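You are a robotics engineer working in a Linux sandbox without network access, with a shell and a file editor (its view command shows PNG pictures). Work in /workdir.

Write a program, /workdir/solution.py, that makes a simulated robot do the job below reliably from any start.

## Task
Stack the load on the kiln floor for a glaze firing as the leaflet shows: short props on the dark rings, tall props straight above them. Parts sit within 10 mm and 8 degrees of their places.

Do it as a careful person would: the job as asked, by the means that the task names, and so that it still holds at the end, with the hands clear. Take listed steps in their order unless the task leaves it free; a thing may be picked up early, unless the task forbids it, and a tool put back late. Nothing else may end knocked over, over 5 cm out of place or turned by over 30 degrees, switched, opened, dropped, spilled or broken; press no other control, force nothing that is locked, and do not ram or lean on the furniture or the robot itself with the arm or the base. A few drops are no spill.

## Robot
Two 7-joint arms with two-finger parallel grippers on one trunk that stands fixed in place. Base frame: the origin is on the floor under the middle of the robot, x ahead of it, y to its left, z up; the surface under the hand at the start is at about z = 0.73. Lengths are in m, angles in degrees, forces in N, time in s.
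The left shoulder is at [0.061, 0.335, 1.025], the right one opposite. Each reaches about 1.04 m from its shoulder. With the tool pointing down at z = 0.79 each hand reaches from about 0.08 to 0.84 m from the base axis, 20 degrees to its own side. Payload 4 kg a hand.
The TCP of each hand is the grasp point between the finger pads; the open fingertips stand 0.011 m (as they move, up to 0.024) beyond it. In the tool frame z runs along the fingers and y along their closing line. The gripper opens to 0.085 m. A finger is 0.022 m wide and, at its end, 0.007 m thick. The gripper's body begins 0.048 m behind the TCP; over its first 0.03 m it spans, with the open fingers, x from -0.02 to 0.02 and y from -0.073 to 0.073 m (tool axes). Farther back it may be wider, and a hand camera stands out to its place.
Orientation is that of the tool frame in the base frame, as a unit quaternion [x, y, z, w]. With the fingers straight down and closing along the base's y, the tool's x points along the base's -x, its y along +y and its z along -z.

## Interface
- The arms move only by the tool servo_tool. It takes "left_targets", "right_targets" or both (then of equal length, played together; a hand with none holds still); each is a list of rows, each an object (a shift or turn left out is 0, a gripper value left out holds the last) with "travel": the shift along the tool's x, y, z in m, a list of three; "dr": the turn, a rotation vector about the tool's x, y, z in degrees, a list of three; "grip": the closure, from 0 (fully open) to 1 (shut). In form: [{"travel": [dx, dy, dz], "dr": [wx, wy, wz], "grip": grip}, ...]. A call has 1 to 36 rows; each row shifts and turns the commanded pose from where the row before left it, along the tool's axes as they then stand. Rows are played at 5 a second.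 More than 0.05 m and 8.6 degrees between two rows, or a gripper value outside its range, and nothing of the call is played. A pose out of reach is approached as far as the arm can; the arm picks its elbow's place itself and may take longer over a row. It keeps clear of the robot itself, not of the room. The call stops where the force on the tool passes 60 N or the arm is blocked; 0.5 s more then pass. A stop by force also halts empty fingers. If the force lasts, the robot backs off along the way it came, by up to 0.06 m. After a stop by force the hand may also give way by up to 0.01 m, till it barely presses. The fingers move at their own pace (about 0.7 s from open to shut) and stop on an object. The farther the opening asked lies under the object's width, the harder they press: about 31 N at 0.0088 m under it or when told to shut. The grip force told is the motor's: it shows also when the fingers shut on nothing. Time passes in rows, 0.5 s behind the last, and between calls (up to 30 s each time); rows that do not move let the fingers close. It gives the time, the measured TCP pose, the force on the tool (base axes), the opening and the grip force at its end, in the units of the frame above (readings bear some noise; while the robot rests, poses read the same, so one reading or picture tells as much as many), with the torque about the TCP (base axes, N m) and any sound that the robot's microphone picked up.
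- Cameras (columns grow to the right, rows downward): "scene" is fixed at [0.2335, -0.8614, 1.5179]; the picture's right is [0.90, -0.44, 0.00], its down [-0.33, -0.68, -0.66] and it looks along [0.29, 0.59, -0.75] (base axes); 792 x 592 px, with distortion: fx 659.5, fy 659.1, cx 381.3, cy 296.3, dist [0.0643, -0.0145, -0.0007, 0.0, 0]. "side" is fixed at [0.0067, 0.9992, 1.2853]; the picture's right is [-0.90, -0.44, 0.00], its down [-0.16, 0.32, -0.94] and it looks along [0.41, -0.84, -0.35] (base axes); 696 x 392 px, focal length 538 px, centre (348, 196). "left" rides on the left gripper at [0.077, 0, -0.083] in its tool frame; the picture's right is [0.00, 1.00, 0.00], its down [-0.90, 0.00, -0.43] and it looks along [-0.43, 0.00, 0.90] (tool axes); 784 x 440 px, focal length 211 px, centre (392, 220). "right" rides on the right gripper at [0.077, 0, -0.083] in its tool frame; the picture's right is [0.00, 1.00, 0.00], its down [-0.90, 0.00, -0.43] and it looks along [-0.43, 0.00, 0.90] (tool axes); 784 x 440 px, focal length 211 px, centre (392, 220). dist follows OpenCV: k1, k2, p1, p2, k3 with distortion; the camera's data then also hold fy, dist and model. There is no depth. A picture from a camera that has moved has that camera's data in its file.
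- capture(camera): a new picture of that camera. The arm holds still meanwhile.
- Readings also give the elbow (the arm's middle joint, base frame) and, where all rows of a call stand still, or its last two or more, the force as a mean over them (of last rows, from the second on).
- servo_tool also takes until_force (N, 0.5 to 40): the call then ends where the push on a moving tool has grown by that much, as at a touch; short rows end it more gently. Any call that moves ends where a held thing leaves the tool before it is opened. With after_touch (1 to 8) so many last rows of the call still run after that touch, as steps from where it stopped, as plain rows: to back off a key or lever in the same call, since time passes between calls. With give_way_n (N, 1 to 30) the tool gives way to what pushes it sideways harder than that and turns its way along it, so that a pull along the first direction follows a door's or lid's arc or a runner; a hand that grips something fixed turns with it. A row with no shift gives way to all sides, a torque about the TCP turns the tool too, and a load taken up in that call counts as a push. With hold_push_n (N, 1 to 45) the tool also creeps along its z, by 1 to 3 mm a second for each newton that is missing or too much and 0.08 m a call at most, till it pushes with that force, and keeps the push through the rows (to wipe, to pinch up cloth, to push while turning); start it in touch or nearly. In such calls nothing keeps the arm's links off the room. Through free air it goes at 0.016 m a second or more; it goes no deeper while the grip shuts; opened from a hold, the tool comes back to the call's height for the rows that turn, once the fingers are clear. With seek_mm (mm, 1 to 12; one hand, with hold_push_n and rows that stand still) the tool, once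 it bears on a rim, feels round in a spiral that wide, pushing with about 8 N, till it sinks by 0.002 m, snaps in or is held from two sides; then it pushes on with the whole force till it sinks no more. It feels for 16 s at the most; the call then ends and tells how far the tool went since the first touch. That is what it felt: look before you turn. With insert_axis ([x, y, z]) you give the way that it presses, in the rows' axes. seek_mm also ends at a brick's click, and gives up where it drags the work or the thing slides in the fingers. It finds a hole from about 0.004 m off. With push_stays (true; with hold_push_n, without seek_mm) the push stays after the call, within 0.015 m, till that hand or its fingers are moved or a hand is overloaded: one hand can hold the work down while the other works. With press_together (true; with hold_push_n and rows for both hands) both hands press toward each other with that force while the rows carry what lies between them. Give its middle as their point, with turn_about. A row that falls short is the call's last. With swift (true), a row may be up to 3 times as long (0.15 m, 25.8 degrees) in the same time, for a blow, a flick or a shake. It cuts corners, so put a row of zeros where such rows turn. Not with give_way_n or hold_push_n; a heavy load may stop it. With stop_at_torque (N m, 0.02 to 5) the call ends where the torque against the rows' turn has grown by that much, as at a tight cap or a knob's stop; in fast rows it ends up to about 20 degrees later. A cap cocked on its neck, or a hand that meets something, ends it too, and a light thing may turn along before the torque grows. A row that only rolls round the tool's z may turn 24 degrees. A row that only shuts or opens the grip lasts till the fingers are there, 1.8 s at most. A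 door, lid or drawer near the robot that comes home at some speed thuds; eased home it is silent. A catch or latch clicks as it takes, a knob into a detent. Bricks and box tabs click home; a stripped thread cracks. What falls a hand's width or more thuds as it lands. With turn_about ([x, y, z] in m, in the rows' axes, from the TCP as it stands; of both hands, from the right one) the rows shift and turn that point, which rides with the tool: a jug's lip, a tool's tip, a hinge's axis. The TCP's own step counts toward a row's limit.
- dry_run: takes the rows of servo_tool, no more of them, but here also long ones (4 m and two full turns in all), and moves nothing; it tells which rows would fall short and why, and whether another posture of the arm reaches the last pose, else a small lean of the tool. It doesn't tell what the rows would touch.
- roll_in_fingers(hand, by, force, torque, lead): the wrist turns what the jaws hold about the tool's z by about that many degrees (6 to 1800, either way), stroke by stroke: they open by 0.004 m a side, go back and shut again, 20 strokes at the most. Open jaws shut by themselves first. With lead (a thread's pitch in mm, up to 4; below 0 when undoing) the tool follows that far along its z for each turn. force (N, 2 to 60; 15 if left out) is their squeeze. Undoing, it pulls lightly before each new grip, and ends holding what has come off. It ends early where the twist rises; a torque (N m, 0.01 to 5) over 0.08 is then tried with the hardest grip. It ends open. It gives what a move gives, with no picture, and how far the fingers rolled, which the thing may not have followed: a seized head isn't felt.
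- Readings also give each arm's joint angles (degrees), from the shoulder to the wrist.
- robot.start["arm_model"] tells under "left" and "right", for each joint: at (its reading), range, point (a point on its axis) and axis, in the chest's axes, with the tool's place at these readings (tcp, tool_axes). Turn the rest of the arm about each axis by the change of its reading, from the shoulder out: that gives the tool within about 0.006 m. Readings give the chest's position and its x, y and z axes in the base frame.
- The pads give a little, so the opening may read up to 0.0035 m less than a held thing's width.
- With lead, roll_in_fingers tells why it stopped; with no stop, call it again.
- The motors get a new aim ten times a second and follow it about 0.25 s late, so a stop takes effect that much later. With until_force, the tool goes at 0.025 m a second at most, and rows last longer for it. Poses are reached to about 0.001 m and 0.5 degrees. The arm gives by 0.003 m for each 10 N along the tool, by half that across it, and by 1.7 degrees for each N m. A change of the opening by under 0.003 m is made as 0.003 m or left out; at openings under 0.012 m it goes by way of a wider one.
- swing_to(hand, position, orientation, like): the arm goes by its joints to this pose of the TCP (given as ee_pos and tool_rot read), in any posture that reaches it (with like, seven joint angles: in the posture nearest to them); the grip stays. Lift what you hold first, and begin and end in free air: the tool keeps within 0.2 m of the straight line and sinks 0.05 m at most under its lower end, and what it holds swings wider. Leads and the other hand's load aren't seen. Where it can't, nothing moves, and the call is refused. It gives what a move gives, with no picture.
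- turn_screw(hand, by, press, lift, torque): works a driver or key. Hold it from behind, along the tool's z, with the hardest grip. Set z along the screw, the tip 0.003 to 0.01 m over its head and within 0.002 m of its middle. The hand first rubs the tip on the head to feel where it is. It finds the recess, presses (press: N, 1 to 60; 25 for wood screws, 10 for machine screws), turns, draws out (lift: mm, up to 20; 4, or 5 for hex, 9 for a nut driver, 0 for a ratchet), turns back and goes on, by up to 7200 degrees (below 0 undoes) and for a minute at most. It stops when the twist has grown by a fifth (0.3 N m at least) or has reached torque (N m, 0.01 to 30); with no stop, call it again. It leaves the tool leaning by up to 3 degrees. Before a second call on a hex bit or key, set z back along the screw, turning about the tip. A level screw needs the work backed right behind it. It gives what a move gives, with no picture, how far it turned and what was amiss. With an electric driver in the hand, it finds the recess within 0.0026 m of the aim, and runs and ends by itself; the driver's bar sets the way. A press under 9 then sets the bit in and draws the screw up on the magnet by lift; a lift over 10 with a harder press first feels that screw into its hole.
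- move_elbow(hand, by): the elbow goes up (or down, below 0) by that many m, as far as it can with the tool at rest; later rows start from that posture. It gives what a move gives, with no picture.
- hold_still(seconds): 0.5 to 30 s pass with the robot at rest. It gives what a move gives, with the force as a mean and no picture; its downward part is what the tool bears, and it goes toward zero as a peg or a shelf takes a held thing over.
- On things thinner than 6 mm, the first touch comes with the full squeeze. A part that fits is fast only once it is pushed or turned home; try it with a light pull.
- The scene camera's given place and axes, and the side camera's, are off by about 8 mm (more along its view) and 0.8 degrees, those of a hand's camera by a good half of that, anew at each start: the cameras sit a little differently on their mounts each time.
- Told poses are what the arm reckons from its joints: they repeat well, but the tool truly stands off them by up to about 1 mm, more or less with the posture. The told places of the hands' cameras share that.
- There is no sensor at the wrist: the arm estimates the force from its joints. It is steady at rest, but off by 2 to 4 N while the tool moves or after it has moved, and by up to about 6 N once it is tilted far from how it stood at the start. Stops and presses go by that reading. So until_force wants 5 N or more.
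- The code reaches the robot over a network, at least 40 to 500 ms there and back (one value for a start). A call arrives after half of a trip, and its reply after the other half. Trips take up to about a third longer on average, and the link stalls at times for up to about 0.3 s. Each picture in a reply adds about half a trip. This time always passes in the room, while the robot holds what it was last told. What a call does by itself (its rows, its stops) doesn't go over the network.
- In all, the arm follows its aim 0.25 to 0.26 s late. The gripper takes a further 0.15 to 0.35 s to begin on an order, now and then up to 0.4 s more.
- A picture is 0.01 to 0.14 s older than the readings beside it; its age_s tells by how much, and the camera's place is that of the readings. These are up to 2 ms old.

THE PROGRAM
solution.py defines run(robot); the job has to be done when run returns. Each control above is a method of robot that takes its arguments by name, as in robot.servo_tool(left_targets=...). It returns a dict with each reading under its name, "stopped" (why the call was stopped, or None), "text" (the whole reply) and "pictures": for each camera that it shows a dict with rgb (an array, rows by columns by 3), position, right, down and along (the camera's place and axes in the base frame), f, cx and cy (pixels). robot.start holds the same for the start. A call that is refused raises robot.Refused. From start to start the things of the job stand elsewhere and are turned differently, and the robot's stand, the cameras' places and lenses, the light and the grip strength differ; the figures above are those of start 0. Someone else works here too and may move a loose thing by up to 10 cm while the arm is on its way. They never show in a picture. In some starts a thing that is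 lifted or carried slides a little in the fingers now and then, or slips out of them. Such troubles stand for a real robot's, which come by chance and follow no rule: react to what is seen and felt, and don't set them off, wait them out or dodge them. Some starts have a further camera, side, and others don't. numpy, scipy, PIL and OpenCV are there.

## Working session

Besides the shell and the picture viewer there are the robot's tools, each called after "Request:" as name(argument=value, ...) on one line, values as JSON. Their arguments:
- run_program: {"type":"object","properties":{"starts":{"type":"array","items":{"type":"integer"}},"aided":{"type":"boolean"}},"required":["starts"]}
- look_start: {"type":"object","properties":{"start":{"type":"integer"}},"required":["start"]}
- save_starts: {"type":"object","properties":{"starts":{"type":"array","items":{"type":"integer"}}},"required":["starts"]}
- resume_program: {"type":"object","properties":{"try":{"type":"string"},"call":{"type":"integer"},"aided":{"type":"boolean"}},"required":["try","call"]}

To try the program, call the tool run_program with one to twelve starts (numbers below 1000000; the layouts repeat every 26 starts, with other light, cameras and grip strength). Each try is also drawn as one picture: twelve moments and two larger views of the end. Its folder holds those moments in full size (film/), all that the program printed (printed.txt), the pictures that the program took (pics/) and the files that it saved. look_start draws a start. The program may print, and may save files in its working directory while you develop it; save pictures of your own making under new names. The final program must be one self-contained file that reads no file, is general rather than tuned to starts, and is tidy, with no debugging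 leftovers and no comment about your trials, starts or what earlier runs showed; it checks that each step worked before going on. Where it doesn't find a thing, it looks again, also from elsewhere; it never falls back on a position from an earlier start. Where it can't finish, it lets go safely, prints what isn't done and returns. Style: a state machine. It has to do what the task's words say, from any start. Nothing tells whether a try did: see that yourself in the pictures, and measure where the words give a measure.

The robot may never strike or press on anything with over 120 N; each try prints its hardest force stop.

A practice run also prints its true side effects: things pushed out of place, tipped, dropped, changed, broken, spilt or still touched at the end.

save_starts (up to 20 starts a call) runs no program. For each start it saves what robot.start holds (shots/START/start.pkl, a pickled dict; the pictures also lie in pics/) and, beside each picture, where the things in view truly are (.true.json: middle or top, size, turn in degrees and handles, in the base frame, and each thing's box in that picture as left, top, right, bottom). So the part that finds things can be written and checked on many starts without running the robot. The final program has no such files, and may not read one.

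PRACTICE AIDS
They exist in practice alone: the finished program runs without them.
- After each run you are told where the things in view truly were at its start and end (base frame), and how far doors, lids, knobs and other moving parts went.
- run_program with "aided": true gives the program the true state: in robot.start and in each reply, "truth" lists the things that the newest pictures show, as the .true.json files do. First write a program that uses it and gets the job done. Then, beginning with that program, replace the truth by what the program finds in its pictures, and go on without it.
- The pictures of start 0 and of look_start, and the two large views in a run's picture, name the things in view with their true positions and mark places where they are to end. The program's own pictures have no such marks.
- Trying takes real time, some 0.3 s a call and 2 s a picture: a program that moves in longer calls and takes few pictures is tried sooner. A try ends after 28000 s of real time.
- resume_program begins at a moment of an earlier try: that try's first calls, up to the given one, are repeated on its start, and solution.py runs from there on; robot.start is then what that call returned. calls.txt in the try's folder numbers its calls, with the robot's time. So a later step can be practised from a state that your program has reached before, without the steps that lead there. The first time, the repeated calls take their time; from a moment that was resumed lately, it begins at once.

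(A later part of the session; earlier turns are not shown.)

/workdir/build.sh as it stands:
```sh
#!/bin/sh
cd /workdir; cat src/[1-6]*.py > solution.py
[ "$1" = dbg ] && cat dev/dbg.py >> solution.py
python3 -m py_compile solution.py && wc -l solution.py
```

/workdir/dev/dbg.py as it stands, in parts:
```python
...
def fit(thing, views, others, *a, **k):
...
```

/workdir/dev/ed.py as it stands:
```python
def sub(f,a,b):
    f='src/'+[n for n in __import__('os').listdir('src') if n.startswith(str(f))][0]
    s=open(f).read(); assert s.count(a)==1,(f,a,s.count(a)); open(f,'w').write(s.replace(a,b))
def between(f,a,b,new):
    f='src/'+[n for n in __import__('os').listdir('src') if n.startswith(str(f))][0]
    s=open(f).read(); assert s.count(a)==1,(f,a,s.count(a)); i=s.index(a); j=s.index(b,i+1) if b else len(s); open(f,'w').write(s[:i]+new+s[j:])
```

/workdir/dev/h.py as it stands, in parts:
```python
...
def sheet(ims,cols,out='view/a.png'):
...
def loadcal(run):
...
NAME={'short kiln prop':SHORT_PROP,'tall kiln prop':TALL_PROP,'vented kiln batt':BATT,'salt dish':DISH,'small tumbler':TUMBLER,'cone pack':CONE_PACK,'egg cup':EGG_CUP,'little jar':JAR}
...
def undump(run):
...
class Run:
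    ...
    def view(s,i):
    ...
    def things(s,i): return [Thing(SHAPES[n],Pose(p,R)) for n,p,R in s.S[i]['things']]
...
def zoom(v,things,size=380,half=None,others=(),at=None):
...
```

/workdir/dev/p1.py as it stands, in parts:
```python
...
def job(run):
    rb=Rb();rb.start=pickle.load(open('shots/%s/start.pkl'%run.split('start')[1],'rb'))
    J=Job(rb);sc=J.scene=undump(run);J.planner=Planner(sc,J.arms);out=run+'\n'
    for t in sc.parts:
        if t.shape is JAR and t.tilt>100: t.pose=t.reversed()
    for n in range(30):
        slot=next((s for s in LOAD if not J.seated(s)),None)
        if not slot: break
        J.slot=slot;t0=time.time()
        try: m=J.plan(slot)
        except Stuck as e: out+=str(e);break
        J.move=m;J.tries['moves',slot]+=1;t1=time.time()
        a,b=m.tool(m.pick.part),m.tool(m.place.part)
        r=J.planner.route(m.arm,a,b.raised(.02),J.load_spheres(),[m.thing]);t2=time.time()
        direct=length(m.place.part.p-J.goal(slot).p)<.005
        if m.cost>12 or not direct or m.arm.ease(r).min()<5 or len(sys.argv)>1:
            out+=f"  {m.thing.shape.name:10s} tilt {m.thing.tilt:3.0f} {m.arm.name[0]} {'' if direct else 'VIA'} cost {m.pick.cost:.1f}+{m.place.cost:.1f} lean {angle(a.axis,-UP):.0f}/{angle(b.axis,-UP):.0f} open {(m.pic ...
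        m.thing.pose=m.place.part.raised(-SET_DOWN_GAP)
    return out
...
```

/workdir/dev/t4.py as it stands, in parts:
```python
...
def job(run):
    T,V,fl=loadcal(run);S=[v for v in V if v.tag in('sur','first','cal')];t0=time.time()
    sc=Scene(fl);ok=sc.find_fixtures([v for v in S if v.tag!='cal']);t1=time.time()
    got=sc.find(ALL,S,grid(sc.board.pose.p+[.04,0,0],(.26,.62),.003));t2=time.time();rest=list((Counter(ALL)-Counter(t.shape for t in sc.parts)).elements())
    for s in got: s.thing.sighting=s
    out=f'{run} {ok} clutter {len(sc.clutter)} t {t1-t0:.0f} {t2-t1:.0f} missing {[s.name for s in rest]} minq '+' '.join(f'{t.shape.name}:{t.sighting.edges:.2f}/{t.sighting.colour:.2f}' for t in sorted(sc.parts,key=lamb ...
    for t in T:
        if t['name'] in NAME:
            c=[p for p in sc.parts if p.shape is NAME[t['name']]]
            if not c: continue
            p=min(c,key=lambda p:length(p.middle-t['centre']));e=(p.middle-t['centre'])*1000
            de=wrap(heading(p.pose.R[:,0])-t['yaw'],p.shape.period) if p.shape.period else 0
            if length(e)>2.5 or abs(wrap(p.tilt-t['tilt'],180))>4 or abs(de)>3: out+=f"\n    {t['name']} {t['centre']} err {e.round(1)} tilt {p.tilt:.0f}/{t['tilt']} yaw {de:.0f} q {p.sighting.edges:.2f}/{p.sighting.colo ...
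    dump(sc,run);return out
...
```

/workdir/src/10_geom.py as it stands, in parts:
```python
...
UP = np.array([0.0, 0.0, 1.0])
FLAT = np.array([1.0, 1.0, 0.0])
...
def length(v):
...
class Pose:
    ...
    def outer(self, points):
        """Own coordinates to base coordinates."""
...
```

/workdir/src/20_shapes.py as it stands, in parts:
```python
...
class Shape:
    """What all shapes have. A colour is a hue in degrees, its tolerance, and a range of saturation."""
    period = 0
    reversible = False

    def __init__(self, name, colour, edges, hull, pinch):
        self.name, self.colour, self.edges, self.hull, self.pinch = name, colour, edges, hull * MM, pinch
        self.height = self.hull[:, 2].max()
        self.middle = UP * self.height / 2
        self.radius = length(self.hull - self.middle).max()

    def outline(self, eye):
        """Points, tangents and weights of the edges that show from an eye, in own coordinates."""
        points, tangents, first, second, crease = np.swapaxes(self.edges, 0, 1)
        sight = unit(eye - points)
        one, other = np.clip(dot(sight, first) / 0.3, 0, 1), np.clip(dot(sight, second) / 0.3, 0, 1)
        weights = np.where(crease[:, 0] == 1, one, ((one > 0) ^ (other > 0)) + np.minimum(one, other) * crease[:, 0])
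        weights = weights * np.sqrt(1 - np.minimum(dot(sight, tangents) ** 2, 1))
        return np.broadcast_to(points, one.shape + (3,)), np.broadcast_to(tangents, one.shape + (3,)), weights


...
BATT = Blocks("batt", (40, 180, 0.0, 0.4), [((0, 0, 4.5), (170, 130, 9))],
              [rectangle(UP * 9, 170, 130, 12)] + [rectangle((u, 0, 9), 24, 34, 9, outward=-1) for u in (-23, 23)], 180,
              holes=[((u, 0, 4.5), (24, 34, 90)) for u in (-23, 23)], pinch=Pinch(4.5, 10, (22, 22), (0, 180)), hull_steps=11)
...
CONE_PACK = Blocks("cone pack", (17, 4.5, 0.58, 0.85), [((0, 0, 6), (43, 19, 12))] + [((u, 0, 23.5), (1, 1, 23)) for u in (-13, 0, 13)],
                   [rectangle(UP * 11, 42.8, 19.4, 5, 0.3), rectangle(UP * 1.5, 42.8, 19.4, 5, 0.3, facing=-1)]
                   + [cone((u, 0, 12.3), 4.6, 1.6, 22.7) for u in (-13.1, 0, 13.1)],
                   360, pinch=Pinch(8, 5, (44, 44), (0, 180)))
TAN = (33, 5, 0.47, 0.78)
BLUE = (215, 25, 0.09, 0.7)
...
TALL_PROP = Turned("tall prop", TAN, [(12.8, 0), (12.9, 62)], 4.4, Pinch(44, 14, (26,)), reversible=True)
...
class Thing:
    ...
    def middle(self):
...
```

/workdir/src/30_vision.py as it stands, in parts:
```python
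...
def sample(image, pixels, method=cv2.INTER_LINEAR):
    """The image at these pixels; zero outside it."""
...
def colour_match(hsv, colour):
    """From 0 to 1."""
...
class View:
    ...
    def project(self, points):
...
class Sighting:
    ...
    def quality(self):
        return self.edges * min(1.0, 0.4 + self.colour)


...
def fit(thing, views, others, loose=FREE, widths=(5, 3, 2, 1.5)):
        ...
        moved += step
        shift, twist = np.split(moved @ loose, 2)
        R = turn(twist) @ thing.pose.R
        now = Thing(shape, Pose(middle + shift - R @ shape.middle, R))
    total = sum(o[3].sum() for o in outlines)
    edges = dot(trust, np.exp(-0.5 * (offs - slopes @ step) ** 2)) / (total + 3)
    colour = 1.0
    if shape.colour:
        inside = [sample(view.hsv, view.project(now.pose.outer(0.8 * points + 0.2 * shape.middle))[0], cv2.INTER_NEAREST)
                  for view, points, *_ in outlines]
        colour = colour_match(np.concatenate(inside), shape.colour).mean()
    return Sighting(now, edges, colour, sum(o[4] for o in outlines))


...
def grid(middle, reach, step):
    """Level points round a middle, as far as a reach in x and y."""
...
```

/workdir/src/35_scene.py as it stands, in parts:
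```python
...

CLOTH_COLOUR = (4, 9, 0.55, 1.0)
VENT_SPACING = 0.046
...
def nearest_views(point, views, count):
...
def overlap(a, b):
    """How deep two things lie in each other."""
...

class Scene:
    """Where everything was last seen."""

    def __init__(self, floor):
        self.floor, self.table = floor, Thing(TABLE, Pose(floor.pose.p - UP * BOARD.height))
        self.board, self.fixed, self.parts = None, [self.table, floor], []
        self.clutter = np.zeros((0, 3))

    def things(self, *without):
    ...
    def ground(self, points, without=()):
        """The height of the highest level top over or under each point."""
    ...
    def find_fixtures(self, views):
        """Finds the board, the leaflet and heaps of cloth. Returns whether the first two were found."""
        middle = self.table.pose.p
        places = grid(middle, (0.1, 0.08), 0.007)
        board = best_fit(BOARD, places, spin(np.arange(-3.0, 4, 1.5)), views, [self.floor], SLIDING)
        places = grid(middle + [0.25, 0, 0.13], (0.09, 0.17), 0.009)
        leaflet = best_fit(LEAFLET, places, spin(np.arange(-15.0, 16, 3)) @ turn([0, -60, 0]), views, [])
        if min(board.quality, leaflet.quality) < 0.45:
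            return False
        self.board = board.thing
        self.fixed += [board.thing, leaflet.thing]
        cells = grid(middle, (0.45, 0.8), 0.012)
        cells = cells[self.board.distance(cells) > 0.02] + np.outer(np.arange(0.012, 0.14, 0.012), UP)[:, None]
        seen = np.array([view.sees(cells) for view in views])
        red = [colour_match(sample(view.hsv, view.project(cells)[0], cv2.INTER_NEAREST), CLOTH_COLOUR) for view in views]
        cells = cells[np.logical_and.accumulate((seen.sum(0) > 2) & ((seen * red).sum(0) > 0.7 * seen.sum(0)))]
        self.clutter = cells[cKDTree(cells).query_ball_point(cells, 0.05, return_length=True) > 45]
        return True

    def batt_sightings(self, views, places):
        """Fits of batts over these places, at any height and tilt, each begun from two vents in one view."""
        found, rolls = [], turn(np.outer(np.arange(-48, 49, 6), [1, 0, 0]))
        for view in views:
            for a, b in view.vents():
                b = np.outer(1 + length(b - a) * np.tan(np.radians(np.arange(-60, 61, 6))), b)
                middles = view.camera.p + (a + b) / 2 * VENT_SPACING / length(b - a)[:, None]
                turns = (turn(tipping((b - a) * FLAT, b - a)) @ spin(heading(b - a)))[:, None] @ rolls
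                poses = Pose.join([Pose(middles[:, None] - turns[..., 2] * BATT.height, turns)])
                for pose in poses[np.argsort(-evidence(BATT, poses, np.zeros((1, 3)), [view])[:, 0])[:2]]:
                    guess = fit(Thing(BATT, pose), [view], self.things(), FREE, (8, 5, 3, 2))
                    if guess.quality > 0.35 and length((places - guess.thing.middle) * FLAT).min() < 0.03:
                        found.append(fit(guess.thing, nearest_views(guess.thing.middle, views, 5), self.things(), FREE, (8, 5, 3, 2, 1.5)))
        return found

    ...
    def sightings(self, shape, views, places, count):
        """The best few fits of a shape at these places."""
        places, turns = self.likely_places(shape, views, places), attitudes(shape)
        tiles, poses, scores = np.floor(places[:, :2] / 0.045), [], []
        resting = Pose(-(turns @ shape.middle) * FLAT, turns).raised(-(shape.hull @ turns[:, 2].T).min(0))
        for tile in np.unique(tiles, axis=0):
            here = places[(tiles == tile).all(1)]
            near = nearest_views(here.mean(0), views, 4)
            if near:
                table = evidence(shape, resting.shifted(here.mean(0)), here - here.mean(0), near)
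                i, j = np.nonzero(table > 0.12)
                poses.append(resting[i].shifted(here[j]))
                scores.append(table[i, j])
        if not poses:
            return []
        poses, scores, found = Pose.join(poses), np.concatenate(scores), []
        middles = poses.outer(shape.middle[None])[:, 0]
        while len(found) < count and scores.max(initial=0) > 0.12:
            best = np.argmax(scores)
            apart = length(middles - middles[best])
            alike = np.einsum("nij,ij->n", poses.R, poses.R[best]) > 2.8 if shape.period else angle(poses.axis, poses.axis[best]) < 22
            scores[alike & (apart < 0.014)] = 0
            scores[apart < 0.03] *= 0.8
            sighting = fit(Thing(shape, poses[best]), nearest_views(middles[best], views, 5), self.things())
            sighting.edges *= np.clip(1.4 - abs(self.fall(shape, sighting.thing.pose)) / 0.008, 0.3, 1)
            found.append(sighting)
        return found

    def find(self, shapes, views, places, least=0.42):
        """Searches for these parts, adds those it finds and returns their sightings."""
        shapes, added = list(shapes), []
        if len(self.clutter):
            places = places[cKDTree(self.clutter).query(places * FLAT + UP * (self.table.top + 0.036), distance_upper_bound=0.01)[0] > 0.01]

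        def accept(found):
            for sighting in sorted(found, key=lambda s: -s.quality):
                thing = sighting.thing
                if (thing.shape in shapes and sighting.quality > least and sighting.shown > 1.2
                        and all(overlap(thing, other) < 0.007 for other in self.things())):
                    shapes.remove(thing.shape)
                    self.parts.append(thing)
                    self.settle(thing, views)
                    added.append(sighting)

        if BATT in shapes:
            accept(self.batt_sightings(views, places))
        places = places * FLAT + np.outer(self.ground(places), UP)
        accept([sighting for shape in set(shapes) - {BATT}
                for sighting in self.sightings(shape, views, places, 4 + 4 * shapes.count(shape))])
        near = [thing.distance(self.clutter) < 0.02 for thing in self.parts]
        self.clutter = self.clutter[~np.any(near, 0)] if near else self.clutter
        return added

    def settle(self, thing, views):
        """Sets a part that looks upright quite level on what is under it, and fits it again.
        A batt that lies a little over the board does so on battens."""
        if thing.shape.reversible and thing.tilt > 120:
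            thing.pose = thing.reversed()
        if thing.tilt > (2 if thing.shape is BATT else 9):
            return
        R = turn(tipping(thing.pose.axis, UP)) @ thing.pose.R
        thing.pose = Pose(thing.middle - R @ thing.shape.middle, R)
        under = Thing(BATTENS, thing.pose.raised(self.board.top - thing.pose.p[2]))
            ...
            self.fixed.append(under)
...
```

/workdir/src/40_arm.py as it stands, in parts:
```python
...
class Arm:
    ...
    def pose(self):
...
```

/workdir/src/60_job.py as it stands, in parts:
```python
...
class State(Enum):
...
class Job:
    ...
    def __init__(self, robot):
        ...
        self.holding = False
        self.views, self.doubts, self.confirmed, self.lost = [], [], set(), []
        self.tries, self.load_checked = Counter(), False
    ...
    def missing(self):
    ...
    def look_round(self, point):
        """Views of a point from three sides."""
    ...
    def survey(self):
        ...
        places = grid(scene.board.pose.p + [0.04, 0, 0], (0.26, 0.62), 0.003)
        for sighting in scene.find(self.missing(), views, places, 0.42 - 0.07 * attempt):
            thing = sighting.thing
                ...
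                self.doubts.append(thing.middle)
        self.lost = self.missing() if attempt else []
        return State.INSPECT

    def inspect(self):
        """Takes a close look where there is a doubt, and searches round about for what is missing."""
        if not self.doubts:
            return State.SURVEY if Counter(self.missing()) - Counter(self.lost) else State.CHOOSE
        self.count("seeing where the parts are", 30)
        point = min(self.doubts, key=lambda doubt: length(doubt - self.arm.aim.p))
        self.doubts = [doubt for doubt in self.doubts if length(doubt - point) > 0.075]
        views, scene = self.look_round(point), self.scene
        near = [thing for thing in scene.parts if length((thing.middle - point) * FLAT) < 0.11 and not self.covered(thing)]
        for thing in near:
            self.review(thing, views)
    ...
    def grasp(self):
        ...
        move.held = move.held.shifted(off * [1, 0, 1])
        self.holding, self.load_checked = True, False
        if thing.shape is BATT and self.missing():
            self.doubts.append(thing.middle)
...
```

View /workdir/view/a.png

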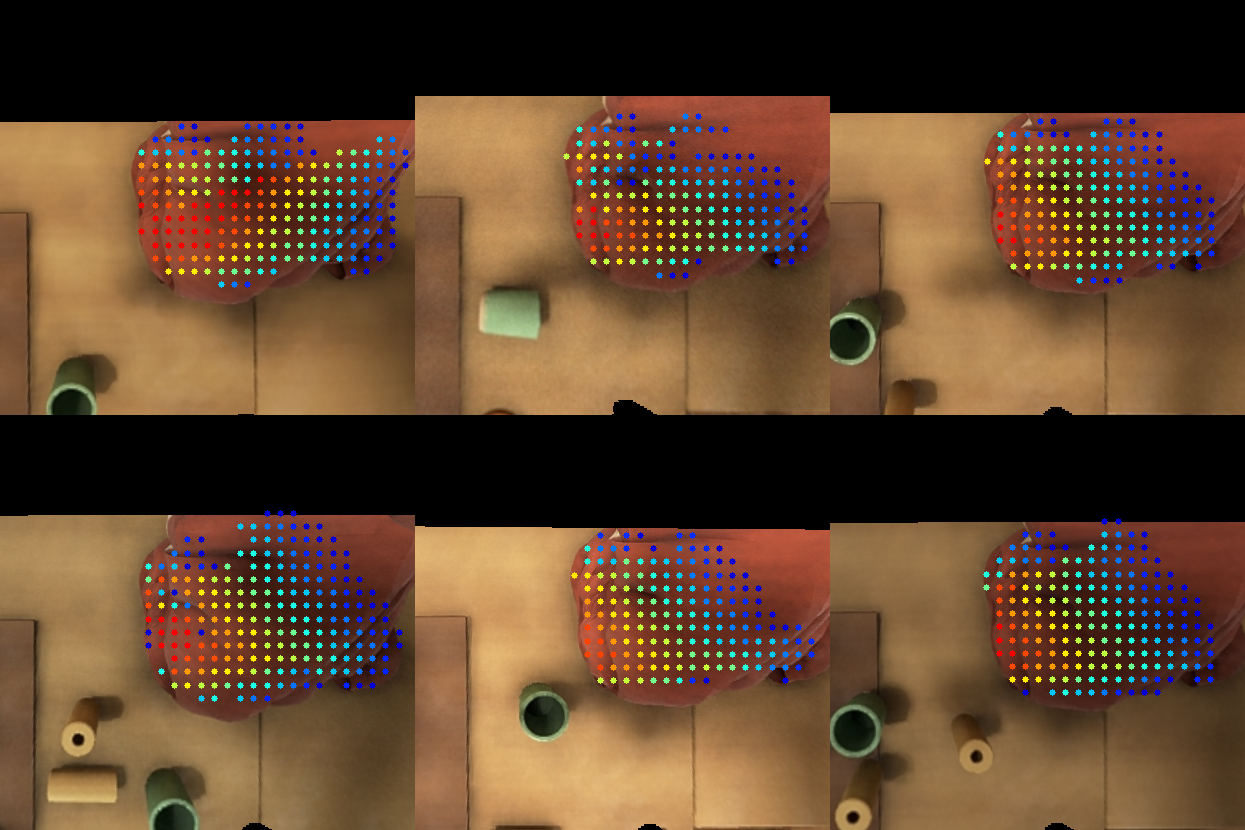

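```bash
cd /workdir; python3 - <<'E'
exec(open('dev/ed.py').read())
sub(35,"CLOTH_COLOUR = (4, 9, 0.55, 1.0)","CLOTH_COLOUR = (9, 8, 0.55, 1.0)")
sub(35,"(seen.sum(0) > 2) & ((seen * red)","(seen.sum(0) > 1) & ((seen * red)")
sub(35,"query(places * FLAT + UP * (self.table.top + 0.036), distance_upper_bound=0.01)[0] > 0.01]","query(places * FLAT + UP * (self.table.top + 0.012), distance_upper_bound=0.015)[0] > 0.015]")
sub(35,"all(overlap(thing, other) < 0.007 for other in self.things())","all(overlap(thing, other) < min(0.007, 0.4 * thing.shape.height) for other in self.things())")
s=open('dev/t4.py').read().replace("length(e)>2.5","length(e)>4.5");open('dev/t4.py','w').write(s)
E
OMP_NUM_THREADS=1 timeout 560 python3 dev/t4.py 2>&1 | cut -c1-200;  OMP_NUM_THREADS=1 timeout 400 python3 dev/p1.py
```

```text
008_start1 True clutter 1340 t 1 12 missing [] minq cone pack:0.52/0.64 short prop:0.55/0.80 short prop:0.55/0.76
    vented kiln batt [0.455, -0.155, 0.751] err [2.00e-01 5.09e+02 1.40e+00] tilt 0/0 yaw 1 q 0.66/0.84
    salt dish [0.33, 0.483, 0.752] err [-3.6  0.   1.2] tilt 174/0 yaw 0 q 0.67/0.92
    cone pack [0.215, 0.341, 0.756] err [ 427.2 -852.9  -15.3] tilt 95/0 yaw 173 q 0.52/0.64
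008_start3 True clutter 885 t 1 11 missing [] minq cone pack:0.61/0.51 tall prop:0.59/0.97 cup:0.61/0.93
012_start2 True clutter 929 t 1 12 missing [] minq cone pack:0.54/0.53 vase:0.61/0.97 cup:0.63/0.93
    vented kiln batt [0.605, -0.305, 0.751] err [-3.000e-01  5.102e+02  1.400e+00] tilt 0/0 yaw -0 q 0.83/0.83
012_start4 True clutter 1428 t 1 12 missing [] minq cone pack:0.51/0.75 lid:0.70/1.00 batt:0.72/0.90
    cone pack [0.238, 0.112, 0.756] err [ 396.2 -734.3  -12.9] tilt 88/0 yaw -176 q 0.51/0.75
012_start6 True clutter 1151 t 1 12 missing [] minq cone pack:0.59/0.52 cup:0.62/0.95 tall prop:0.64/0.88
012_start8 True clutter 1073 t 1 13 missing [] minq cone pack:0.58/0.65 vase:0.69/0.96 batt:0.74/0.81
012_start9 True clutter 1135 t 1 12 missing [] minq cone pack:0.57/0.62 tall prop:0.58/0.96 vase:0.64/0.99
    vented kiln batt [0.555, -0.305, 0.751] err [-4.000e-01  5.095e+02  1.700e+00] tilt 0/0 yaw -0 q 0.78/0.85
012_start11 True clutter 831 t 1 12 missing [] minq cone pack:0.61/0.56 tall prop:0.62/0.93 tall prop:0.66/0.96
    vented kiln batt [0.505, -0.205, 0.751] err [ -0.  508.7   1.8] tilt 0/0 yaw -0 q 0.77/0.83
012_start13 True clutter 1075 t 1 12 missing ['tall prop'] minq cone pack:0.46/0.74 tall prop:0.60/0.96 vase:0.64/0.89
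    tall kiln prop [0.641, -0.223, 0.743] err [-113.9 -169.6   19.4] tilt 0/90 yaw 0 q 0.60/0.96
    vented kiln batt [0.505, -0.205, 0.751] err [-4.000e-01  5.095e+02  1.900e+00] tilt 0/0 yaw -0 q 0.77/0.82
    cone pack [0.269, -0.007, 0.756] err [ 420.4 -532.7  -13.1] tilt 86/0 yaw -65 q 0.46/0.74
012_start15 True clutter 975 t 1 12 missing [] minq cone pack:0.56/0.62 short prop:0.64/0.85 tall prop:0.70/0.97
012_start16 True clutter 969 t 1 13 missing [] minq cone pack:0.59/0.47 vase:0.66/0.95 short prop:0.70/0.92
    vented kiln batt [0.505, -0.255, 0.751] err [-5.000e-01  5.094e+02  1.900e+00] tilt 0/0 yaw -0 q 0.80/0.83
012_start20 True clutter 1122 t 1 12 missing [] minq cone pack:0.67/0.50 vase:0.68/0.97 cup:0.75/0.92
    vented kiln batt [0.555, -0.155, 0.751] err [3.000e-01 5.109e+02 1.000e-01] tilt 0/0 yaw 0 q 0.83/0.81
008_start1
  cone pack  tilt  95 r VIA cost 5.5+1.1 lean 11/0 open 24/24 ease 27/29/28 top 0.89 t 1.2 0.0
  cone pack  tilt  90 l VIA cost 6.9+7.3 lean 45/45 open 24/24 ease 28/18/48 top 0.91 t 1.6 0.0
  salt dish  tilt 174 l VIA cost 6.7+3.9 lean 47/45 open 24/24 ease 13/-54/34 top 0.90 t 3.7 0.0
  batt       tilt   0 l  cost 13.9+0.8 lean 0/0 open 10/10 ease 16/19/34 top 0.88 t 0.5 0.0
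008_start3
  tumbler    tilt  87 r VIA cost 3.3+3.0 lean 33/30 open 24/24 ease 24/24/24 top 0.85 t 4.1 0.1
012_start2
012_start4
  cone pack  tilt  88 r VIA cost 33.5+2.6 lean 4/0 open 16/24 ease 37/32/37 top 0.88 t 1.2 0.1
  cone pack  tilt  90 l  cost 9.4+5.7 lean 52/38 open 24/16 ease 9/-51/27 top 0.88 t 0.9 0.0
  tumbler    tilt  87 r VIA cost 2.9+2.7 lean 15/0 open 24/24 ease 29/22/32 top 0.97 t 14.7 0.0
  tumbler    tilt  87 r VIA cost 3.5+3.9 lean 33/30 open 24/24 ease 20/16/46 top 0.96 t 4.2 0.1
012_start6
012_start8
012_start9
  cone pack  tilt   0 r  cost 15.1+3.4 lean 0/0 open 16/16 ease 41/38/42 top 0.89 t 0.7 0.0
012_start11
  tall prop  tilt  89 r  cost 9.1+3.2 lean 46/45 open 24/24 ease 37/31/49 top 0.93 t 1.6 0.0multiprocessing.pool.RemoteTraceback: 
"""
Traceback (most recent call last):
  File "/workdir/dev/p1.py", line 15, in job
    a,b=m.tool(m.pick.part),m.tool(m.place.part)
        ^^^^^^
AttributeError: 'NoneType' object has no attribute 'tool'
"""

The above exception was the direct cause of the following exception:

Traceback (most recent call last):
  File "/workdir/dev/p1.py", line 25, in <module>
    for o in P.imap(job,[r for r in RUNS if len(sys.argv)<2 or r.split('start')[1] in sys.argv[1:]]): print(o,end='',flush=True)
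             ~~~~~~^^^^^^^^^^^^^^^^^^^^^^^^^^^^^^^^^^^^^^^^^^^^^^^^^^^^^^^^^^^^^^^^^^^^^^^^^^^^^^^^^
AttributeError: 'NoneType' object has no attribute 'tool'
```

```bash
cd /workdir; python3 - <<'E'
exec(open('dev/ed.py').read())
sub(35,'''                if (thing.shape in shapes and sighting.quality > least and sighting.shown > 1.2
                        and all(overlap(thing, other) < min(0.007, 0.4 * thing.shape.height) for other in self.things())):
''','''                if (thing.shape in shapes and sighting.quality > least and sighting.shown > 1.2
                        and not any(clash(thing, other) for other in self.things())):
''')
sub(35,'''class Scene:''','''def clash(a, b):
    """Whether two things can't both be where they seem."""
    return overlap(a, b) > 0.007 or (a.shape is b.shape and length(a.middle - b.middle) < a.shape.radius / 2)


class Scene:''')
E
cat > dev/c2.py <<'E'
exec(open('dev/h.py').read())
ims=[]
for run in ['008_start1','012_start4','012_start13']:
    T,V,fl=loadcal(run);sc=undump(run);t=[t for t in sc.parts if t.shape is CONE_PACK][0]
    sc2=Scene(fl);sc2.find_fixtures([v for v in V if v.tag in('sur','first')]);C=sc2.clutter
    print(t.middle,length((C-t.middle)*FLAT).min())
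    for v in nearest_views(t.middle,[v for v in V if v.tag in('sur','first','cal')],2):
        ims.append(zoom(v,[t],size=400,half=70))
sheet([ims[i] for i in(0,2,4,1,3,5)],3)
E
OMP_NUM_THREADS=1 python3 dev/c2.py
```

```text
[ 0.64216071 -0.51189443  0.74067793] 0.03246897211921235
[ 0.63415703 -0.6223332   0.74310454] 0.029144897591341874
[ 0.6893647  -0.53965216  0.74288501] 0.023269195130232477
```

View /workdir/view/a.png

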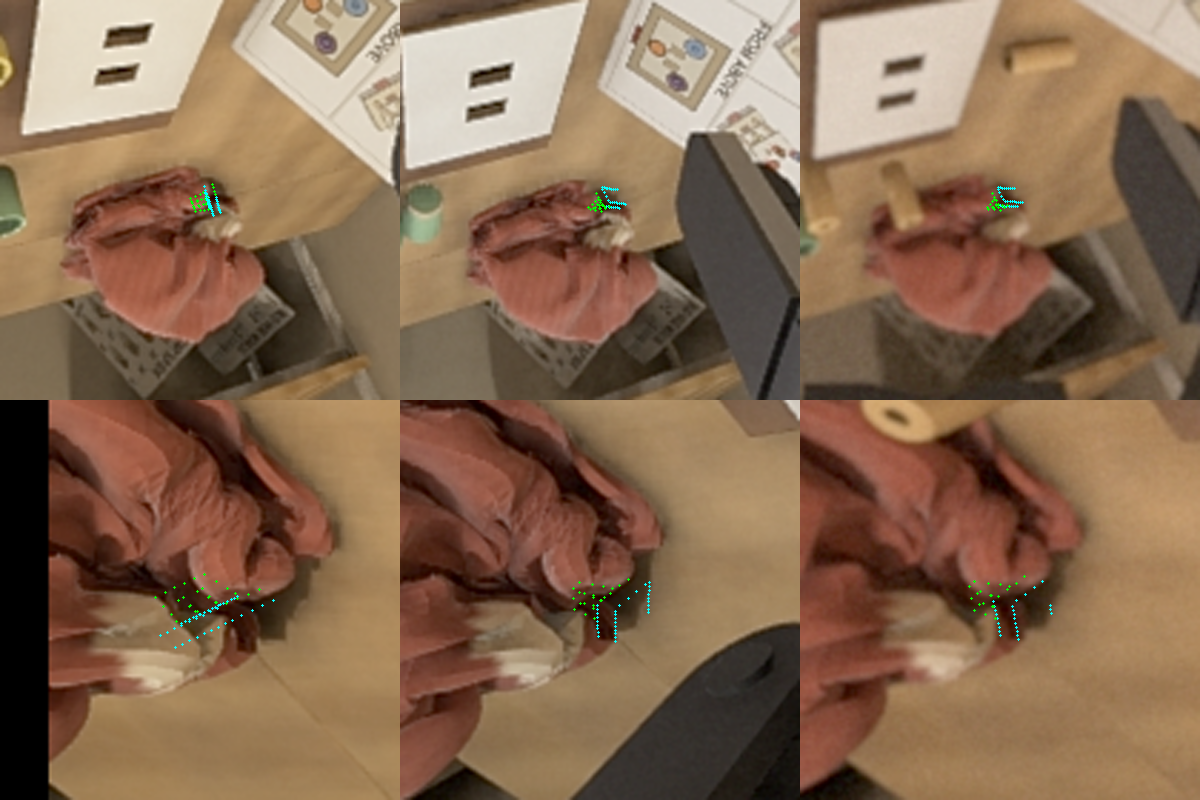

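```bash
cd /workdir; python3 - <<'E'
exec(open('dev/ed.py').read())
sub(35,'''            sighting = fit(Thing(shape, poses[best]), nearest_views(middles[best], views, 5), self.things())
''','''            near = nearest_views(middles[best], views, 5)
            sighting = fit(Thing(shape, poses[best]), near, self.things())
            sighting.edges *= min(1, 0.35 / min((length(view.camera.p - middles[best]) for view in near), default=1))
''')
s=open('dev/p1.py').read().replace("        J.move=m;","        if not m: out+='none';break\n        J.move=m;");open('dev/p1.py','w').write(s)
E
OMP_NUM_THREADS=1 timeout 560 python3 dev/t4.py 2>&1 | cut -c1-200;  OMP_NUM_THREADS=1 timeout 400 python3 dev/p1.py
```

```text
008_start1 True clutter 1343 t 1 12 missing [] minq cone pack:0.51/0.43 short prop:0.55/0.80 short prop:0.55/0.76
    salt dish [0.33, 0.483, 0.752] err [-3.6  0.   1.2] tilt 174/0 yaw 0 q 0.67/0.92
    cone pack [0.215, 0.341, 0.756] err [-1.1 -2.7  1.4] tilt 0/0 yaw 4 q 0.51/0.43
008_start3 True clutter 885 t 1 12 missing [] minq cone pack:0.61/0.51 tall prop:0.59/0.97 cup:0.61/0.93
012_start2 True clutter 929 t 1 12 missing [] minq cone pack:0.54/0.53 vase:0.61/0.97 cup:0.63/0.93
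012_start4 True clutter 1433 t 2 12 missing ['cone pack'] minq lid:0.70/1.00 batt:0.72/0.90 short prop:0.72/0.94
012_start6 True clutter 1151 t 1 13 missing [] minq cone pack:0.59/0.52 cup:0.62/0.95 tall prop:0.64/0.88
012_start8 True clutter 1073 t 2 14 missing [] minq cone pack:0.58/0.65 vase:0.69/0.96 batt:0.74/0.81
012_start9 True clutter 1135 t 2 13 missing [] minq cone pack:0.57/0.62 tall prop:0.58/0.96 vase:0.64/0.99
012_start11 True clutter 831 t 1 13 missing [] minq cone pack:0.61/0.56 tall prop:0.62/0.93 tall prop:0.66/0.96
012_start13 True clutter 1083 t 1 12 missing ['tall prop'] minq cone pack:0.47/0.54 tall prop:0.60/0.96 vase:0.64/0.89
    tall kiln prop [0.641, -0.223, 0.743] err [-113.9 -169.6   19.4] tilt 0/90 yaw 0 q 0.60/0.96
012_start15 True clutter 975 t 1 13 missing [] minq cone pack:0.56/0.62 short prop:0.64/0.85 tall prop:0.70/0.97
012_start16 True clutter 969 t 1 12 missing [] minq cone pack:0.59/0.47 vase:0.66/0.95 short prop:0.70/0.92
012_start20 True clutter 1122 t 1 11 missing [] minq cone pack:0.67/0.50 vase:0.68/0.97 cup:0.75/0.92
008_start1
  salt dish  tilt 174 r VIA cost 9.1+5.8 lean 40/45 open 24/24 ease 28/4/19 top 0.83 t 4.2 0.0
008_start3
  tumbler    tilt  87 r VIA cost 3.3+3.0 lean 33/30 open 24/24 ease 24/24/24 top 0.85 t 4.1 0.1
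012_start2
012_start4
none012_start6
012_start8
012_start9
  cone pack  tilt   0 r  cost 15.1+3.4 lean 0/0 open 16/16 ease 41/38/42 top 0.89 t 0.6 0.0
012_start11
  tall prop  tilt  89 r  cost 9.1+3.2 lean 46/45 open 24/24 ease 37/31/49 top 0.93 t 1.7 0.0
012_start13
none012_start15
  short prop tilt  89 l VIA cost 7.1+1.5 lean 1/15 open 24/24 ease 19/24/40 top 0.82 t 10.1 0.0
012_start16
  tumbler    tilt  86 r VIA cost 1.7+3.5 lean 4/0 open 24/24 ease 28/11/7 top 0.81 t 3.7 0.0
012_start20
```

```bash
cd /workdir; cat > dev/c3.py <<'E'
exec(open('dev/h.py').read())
for run,sh in [('012_start4',CONE_PACK),('012_start13',TALL_PROP)]:
    T,V,fl=loadcal(run);sc=undump(run);S=[v for v in V if v.tag in('sur','first','cal')]
    sc.parts=[t for t in sc.parts if t.shape is BATT]
    places=grid(sc.board.pose.p+[.04,0,0],(.26,.62),.003);places=places*FLAT+np.outer(sc.ground(places),UP)
    places = places[cKDTree(sc.clutter).query(places * FLAT + UP * (sc.table.top + 0.012), distance_upper_bound=0.015)[0] > 0.015]
    for s in sorted(sc.sightings(sh,S,places,8 if sh is CONE_PACK else 16),key=lambda s:-s.quality)[:9]:
        print(run,s.thing.middle.round(3),round(s.thing.tilt),'%.2f/%.2f %.1f'%(s.edges,s.colour,s.shown),[round(float(length(v.camera.p-s.thing.middle)),2) for v in nearest_views(s.thing.middle,S,3)])
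    print([q['centre'] for q in T if NAME.get(q['name']) is sh],fl.pose.p)
E
OMP_NUM_THREADS=1 python3 dev/c3.py
```

```text
012_start4 [0.237 0.111 0.756] 0 0.56/0.33 5.0 [0.27, 0.29, 0.38]
012_start4 [0.237 0.111 0.756] 1 0.55/0.34 5.0 [0.27, 0.3, 0.38]
012_start4 [ 0.233 -0.227  0.751] 114 0.39/0.36 4.5 [0.28, 0.3, 0.38]
012_start4 [ 0.634 -0.622  0.743] 88 0.26/0.75 1.9 [0.8, 0.68, 0.68]
012_start4 [ 0.634 -0.619  0.745] 92 0.24/0.64 1.7 [0.79, 0.68, 0.68]
012_start4 [ 0.66  -0.638  0.745] 88 0.19/0.48 3.2 [0.82, 0.74, 0.71]
012_start4 [ 0.66  -0.642  0.744] 91 0.19/0.47 2.7 [0.82, 0.74, 0.71]
012_start4 [ 0.273 -0.217  0.744] 93 0.10/0.53 3.1 [0.27, 0.29, 0.36]
[[0.238, 0.112, 0.756]] [ 0.42180206 -0.0498897   0.74053783]
012_start13 [ 0.438 -0.326  0.771] 0 0.68/0.94 4.8 [0.25, 0.26, 0.28]
012_start13 [ 0.528 -0.393  0.761] 1 0.60/0.96 5.0 [0.25, 0.3, 0.57]
012_start13 [0.437 0.489 0.743] 89 0.51/0.99 5.0 [0.25, 0.28, 0.29]
012_start13 [0.223 0.436 0.742] 90 0.44/0.54 4.8 [0.31, 0.32, 0.4]
012_start13 [0.222 0.3   0.742] 92 0.41/0.58 4.5 [0.31, 0.33, 0.36]
012_start13 [ 0.633 -0.224  0.745] 89 0.40/1.00 5.0 [0.27, 0.31, 0.32]
012_start13 [0.222 0.269 0.742] 91 0.42/0.55 4.7 [0.31, 0.32, 0.38]
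012_start13 [0.221 0.329 0.74 ] 90 0.39/0.54 4.2 [0.31, 0.35, 0.35]
012_start13 [0.221 0.476 0.74 ] 87 0.29/0.57 4.3 [0.31, 0.34, 0.43]
[[0.528, -0.392, 0.761], [0.439, -0.325, 0.77], [0.641, -0.223, 0.743]] [0.46927272 0.04904029 0.74044216]
```

```bash
cd /workdir; python3 - <<'E'
exec(open('dev/ed.py').read())
sub(20,'''    """What all shapes have. A colour is a hue in degrees, its tolerance, and a range of saturation."""''','''    """What all shapes have. A colour is a hue in degrees, its tolerance, and a range of saturation;
    the shape has it up to some height."""''')
sub(20,'''        self.height = self.hull[:, 2].max()
''','''        self.height = self.coloured = self.hull[:, 2].max()
''')
sub(20,'''TAN = (33''','''CONE_PACK.coloured = 0.012
TAN = (33''')
sub(30,'''        inside = [sample(view.hsv, view.project(now.pose.outer(0.8 * points + 0.2 * shape.middle))[0], cv2.INTER_NEAREST)
                  for view, points, *_ in outlines]
        colour = colour_match(np.concatenate(inside), shape.colour).mean()
''','''        matches = []
        for view, points, *_ in outlines:
            inside = 0.8 * points[points[:, 2] <= shape.coloured] + 0.1 * shape.coloured * UP
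            matches.extend(colour_match(sample(view.hsv, view.project(now.pose.outer(inside))[0], cv2.INTER_NEAREST), shape.colour))
        colour = sum(matches) / max(len(matches), 1)
''')
sub(30,"min(1.0, 0.4 + self.colour)","min(1.0, 0.3 + self.colour)")
sub(35,'''        self.clutter = np.zeros((0, 3))
''','''        self.clutter, self.hunches = np.zeros((0, 3)), []
''')
sub(35,'''        """Searches for these parts, adds those it finds and returns their sightings."""''','''        """Searches for these parts, adds those it finds and returns their sightings. Keeps the other
        likely sightings as hunches."""''')
sub(35,"def find(self, shapes, views, places, least=0.42):","def find(self, shapes, views, places):")
sub(35,"sighting.quality > least and sighting.shown > 1.2\n","sighting.quality > 0.42 and sighting.shown > 1.2\n")
sub(35,'''                    added.append(sighting)
''','''                    added.append(sighting)
                elif sighting.quality > 0.25:
                    self.hunches.append(sighting)
''')
sub(35,'''    def settle(self, thing, views):''','''    def hunch(self, shapes, searched):
        """The likeliest place for one of these shapes, away from places searched already, or None."""
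        for sighting in sorted(self.hunches, key=lambda s: -s.quality):
            thing = sighting.thing
            if (thing.shape in shapes and all(length(thing.middle - point) > 0.06 for point in searched)
                    and not any(clash(thing, other) for other in self.things())):
                return thing.middle
        return None

    def settle(self, thing, views):''')
sub(60,"views, places, 0.42 - 0.07 * attempt):","views, places):")
sub(60,'''        if not self.doubts:
            return State.SURVEY if Counter(self.missing()) - Counter(self.lost) else State.CHOOSE
''','''        if not self.doubts:
            wanted = Counter(self.missing()) - Counter(self.lost)
            hunch = self.scene.hunch(wanted, self.searched) if self.tries["hunches", self.slot] < 3 else None
            if hunch is None:
                return State.SURVEY if wanted else State.CHOOSE
            self.tries["hunches", self.slot] += 1
            self.doubts.append(hunch)
''')
sub(60,'''        views, scene = self.look_round(point), self.scene
''','''        views, scene = self.look_round(point), self.scene
        self.searched.append(point)
''')
sub(60,"self.views, self.doubts, self.confirmed, self.lost = [], [], set(), []","self.views, self.confirmed = [], set()\n        self.doubts, self.searched, self.lost = [], [], []")
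sub(60,'''        self.lost = self.missing() if attempt else []
''','''        self.lost, self.searched, self.tries["hunches", self.slot] = self.missing() if attempt else [], [], 0
''')
sub(60,'''        self.holding, self.load_checked = True, False
''','''        self.holding, self.load_checked, self.scene.hunches = True, False, []
''')
E
OMP_NUM_THREADS=1 timeout 560 python3 dev/t4.py 2>&1 | cut -c1-200
```

```text
008_start1 True clutter 1343 t 1 13 missing [] minq cone pack:0.51/0.65 short prop:0.55/0.80 short prop:0.55/0.76
    salt dish [0.33, 0.483, 0.752] err [-3.6  0.   1.2] tilt 174/0 yaw 0 q 0.67/0.92
    cone pack [0.215, 0.341, 0.756] err [-1.1 -2.7  1.4] tilt 0/0 yaw 4 q 0.51/0.65
008_start3 True clutter 885 t 1 13 missing [] minq tall prop:0.59/0.97 cup:0.61/0.93 cone pack:0.61/0.81
012_start2 True clutter 929 t 1 12 missing [] minq cone pack:0.54/0.86 vase:0.61/0.97 cup:0.63/0.93
012_start4 True clutter 1433 t 2 12 missing [] minq cone pack:0.56/0.75 lid:0.70/1.00 batt:0.72/0.90
012_start6 True clutter 1151 t 1 12 missing [] minq cone pack:0.59/0.85 cup:0.62/0.95 tall prop:0.64/0.88
012_start8 True clutter 1073 t 1 14 missing [] minq cone pack:0.58/0.88 vase:0.69/0.96 batt:0.74/0.81
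012_start9 True clutter 1135 t 1 12 missing [] minq cone pack:0.57/0.92 tall prop:0.58/0.96 vase:0.64/0.99
012_start11 True clutter 831 t 1 12 missing [] minq cone pack:0.61/0.72 tall prop:0.62/0.93 tall prop:0.66/0.96
012_start13 True clutter 1083 t 1 12 missing ['tall prop'] minq cone pack:0.47/0.85 tall prop:0.60/0.96 vase:0.64/0.89
    tall kiln prop [0.641, -0.223, 0.743] err [-113.9 -169.6   19.4] tilt 0/90 yaw 0 q 0.60/0.96
012_start15 True clutter 975 t 1 12 missing [] minq cone pack:0.56/0.84 short prop:0.64/0.85 tall prop:0.70/0.97
012_start16 True clutter 969 t 2 13 missing [] minq cone pack:0.59/0.78 vase:0.66/0.95 short prop:0.70/0.92
012_start20 True clutter 1122 t 2 12 missing [] minq cone pack:0.67/0.87 vase:0.68/0.97 cup:0.75/0.92
```

```bash
cd /workdir; python3 - <<'E'
exec(open('dev/ed.py').read())
sub(60,'''        self.holding, self.load_checked, self.scene.hunches = True, False, []
''','''        self.holding, self.load_checked, self.searched, self.scene.hunches = True, False, [], []
''')
E
./build.sh dbg; python3 -m pyflakes solution.py 2>/dev/null | head
```

```text
1832 solution.py
```

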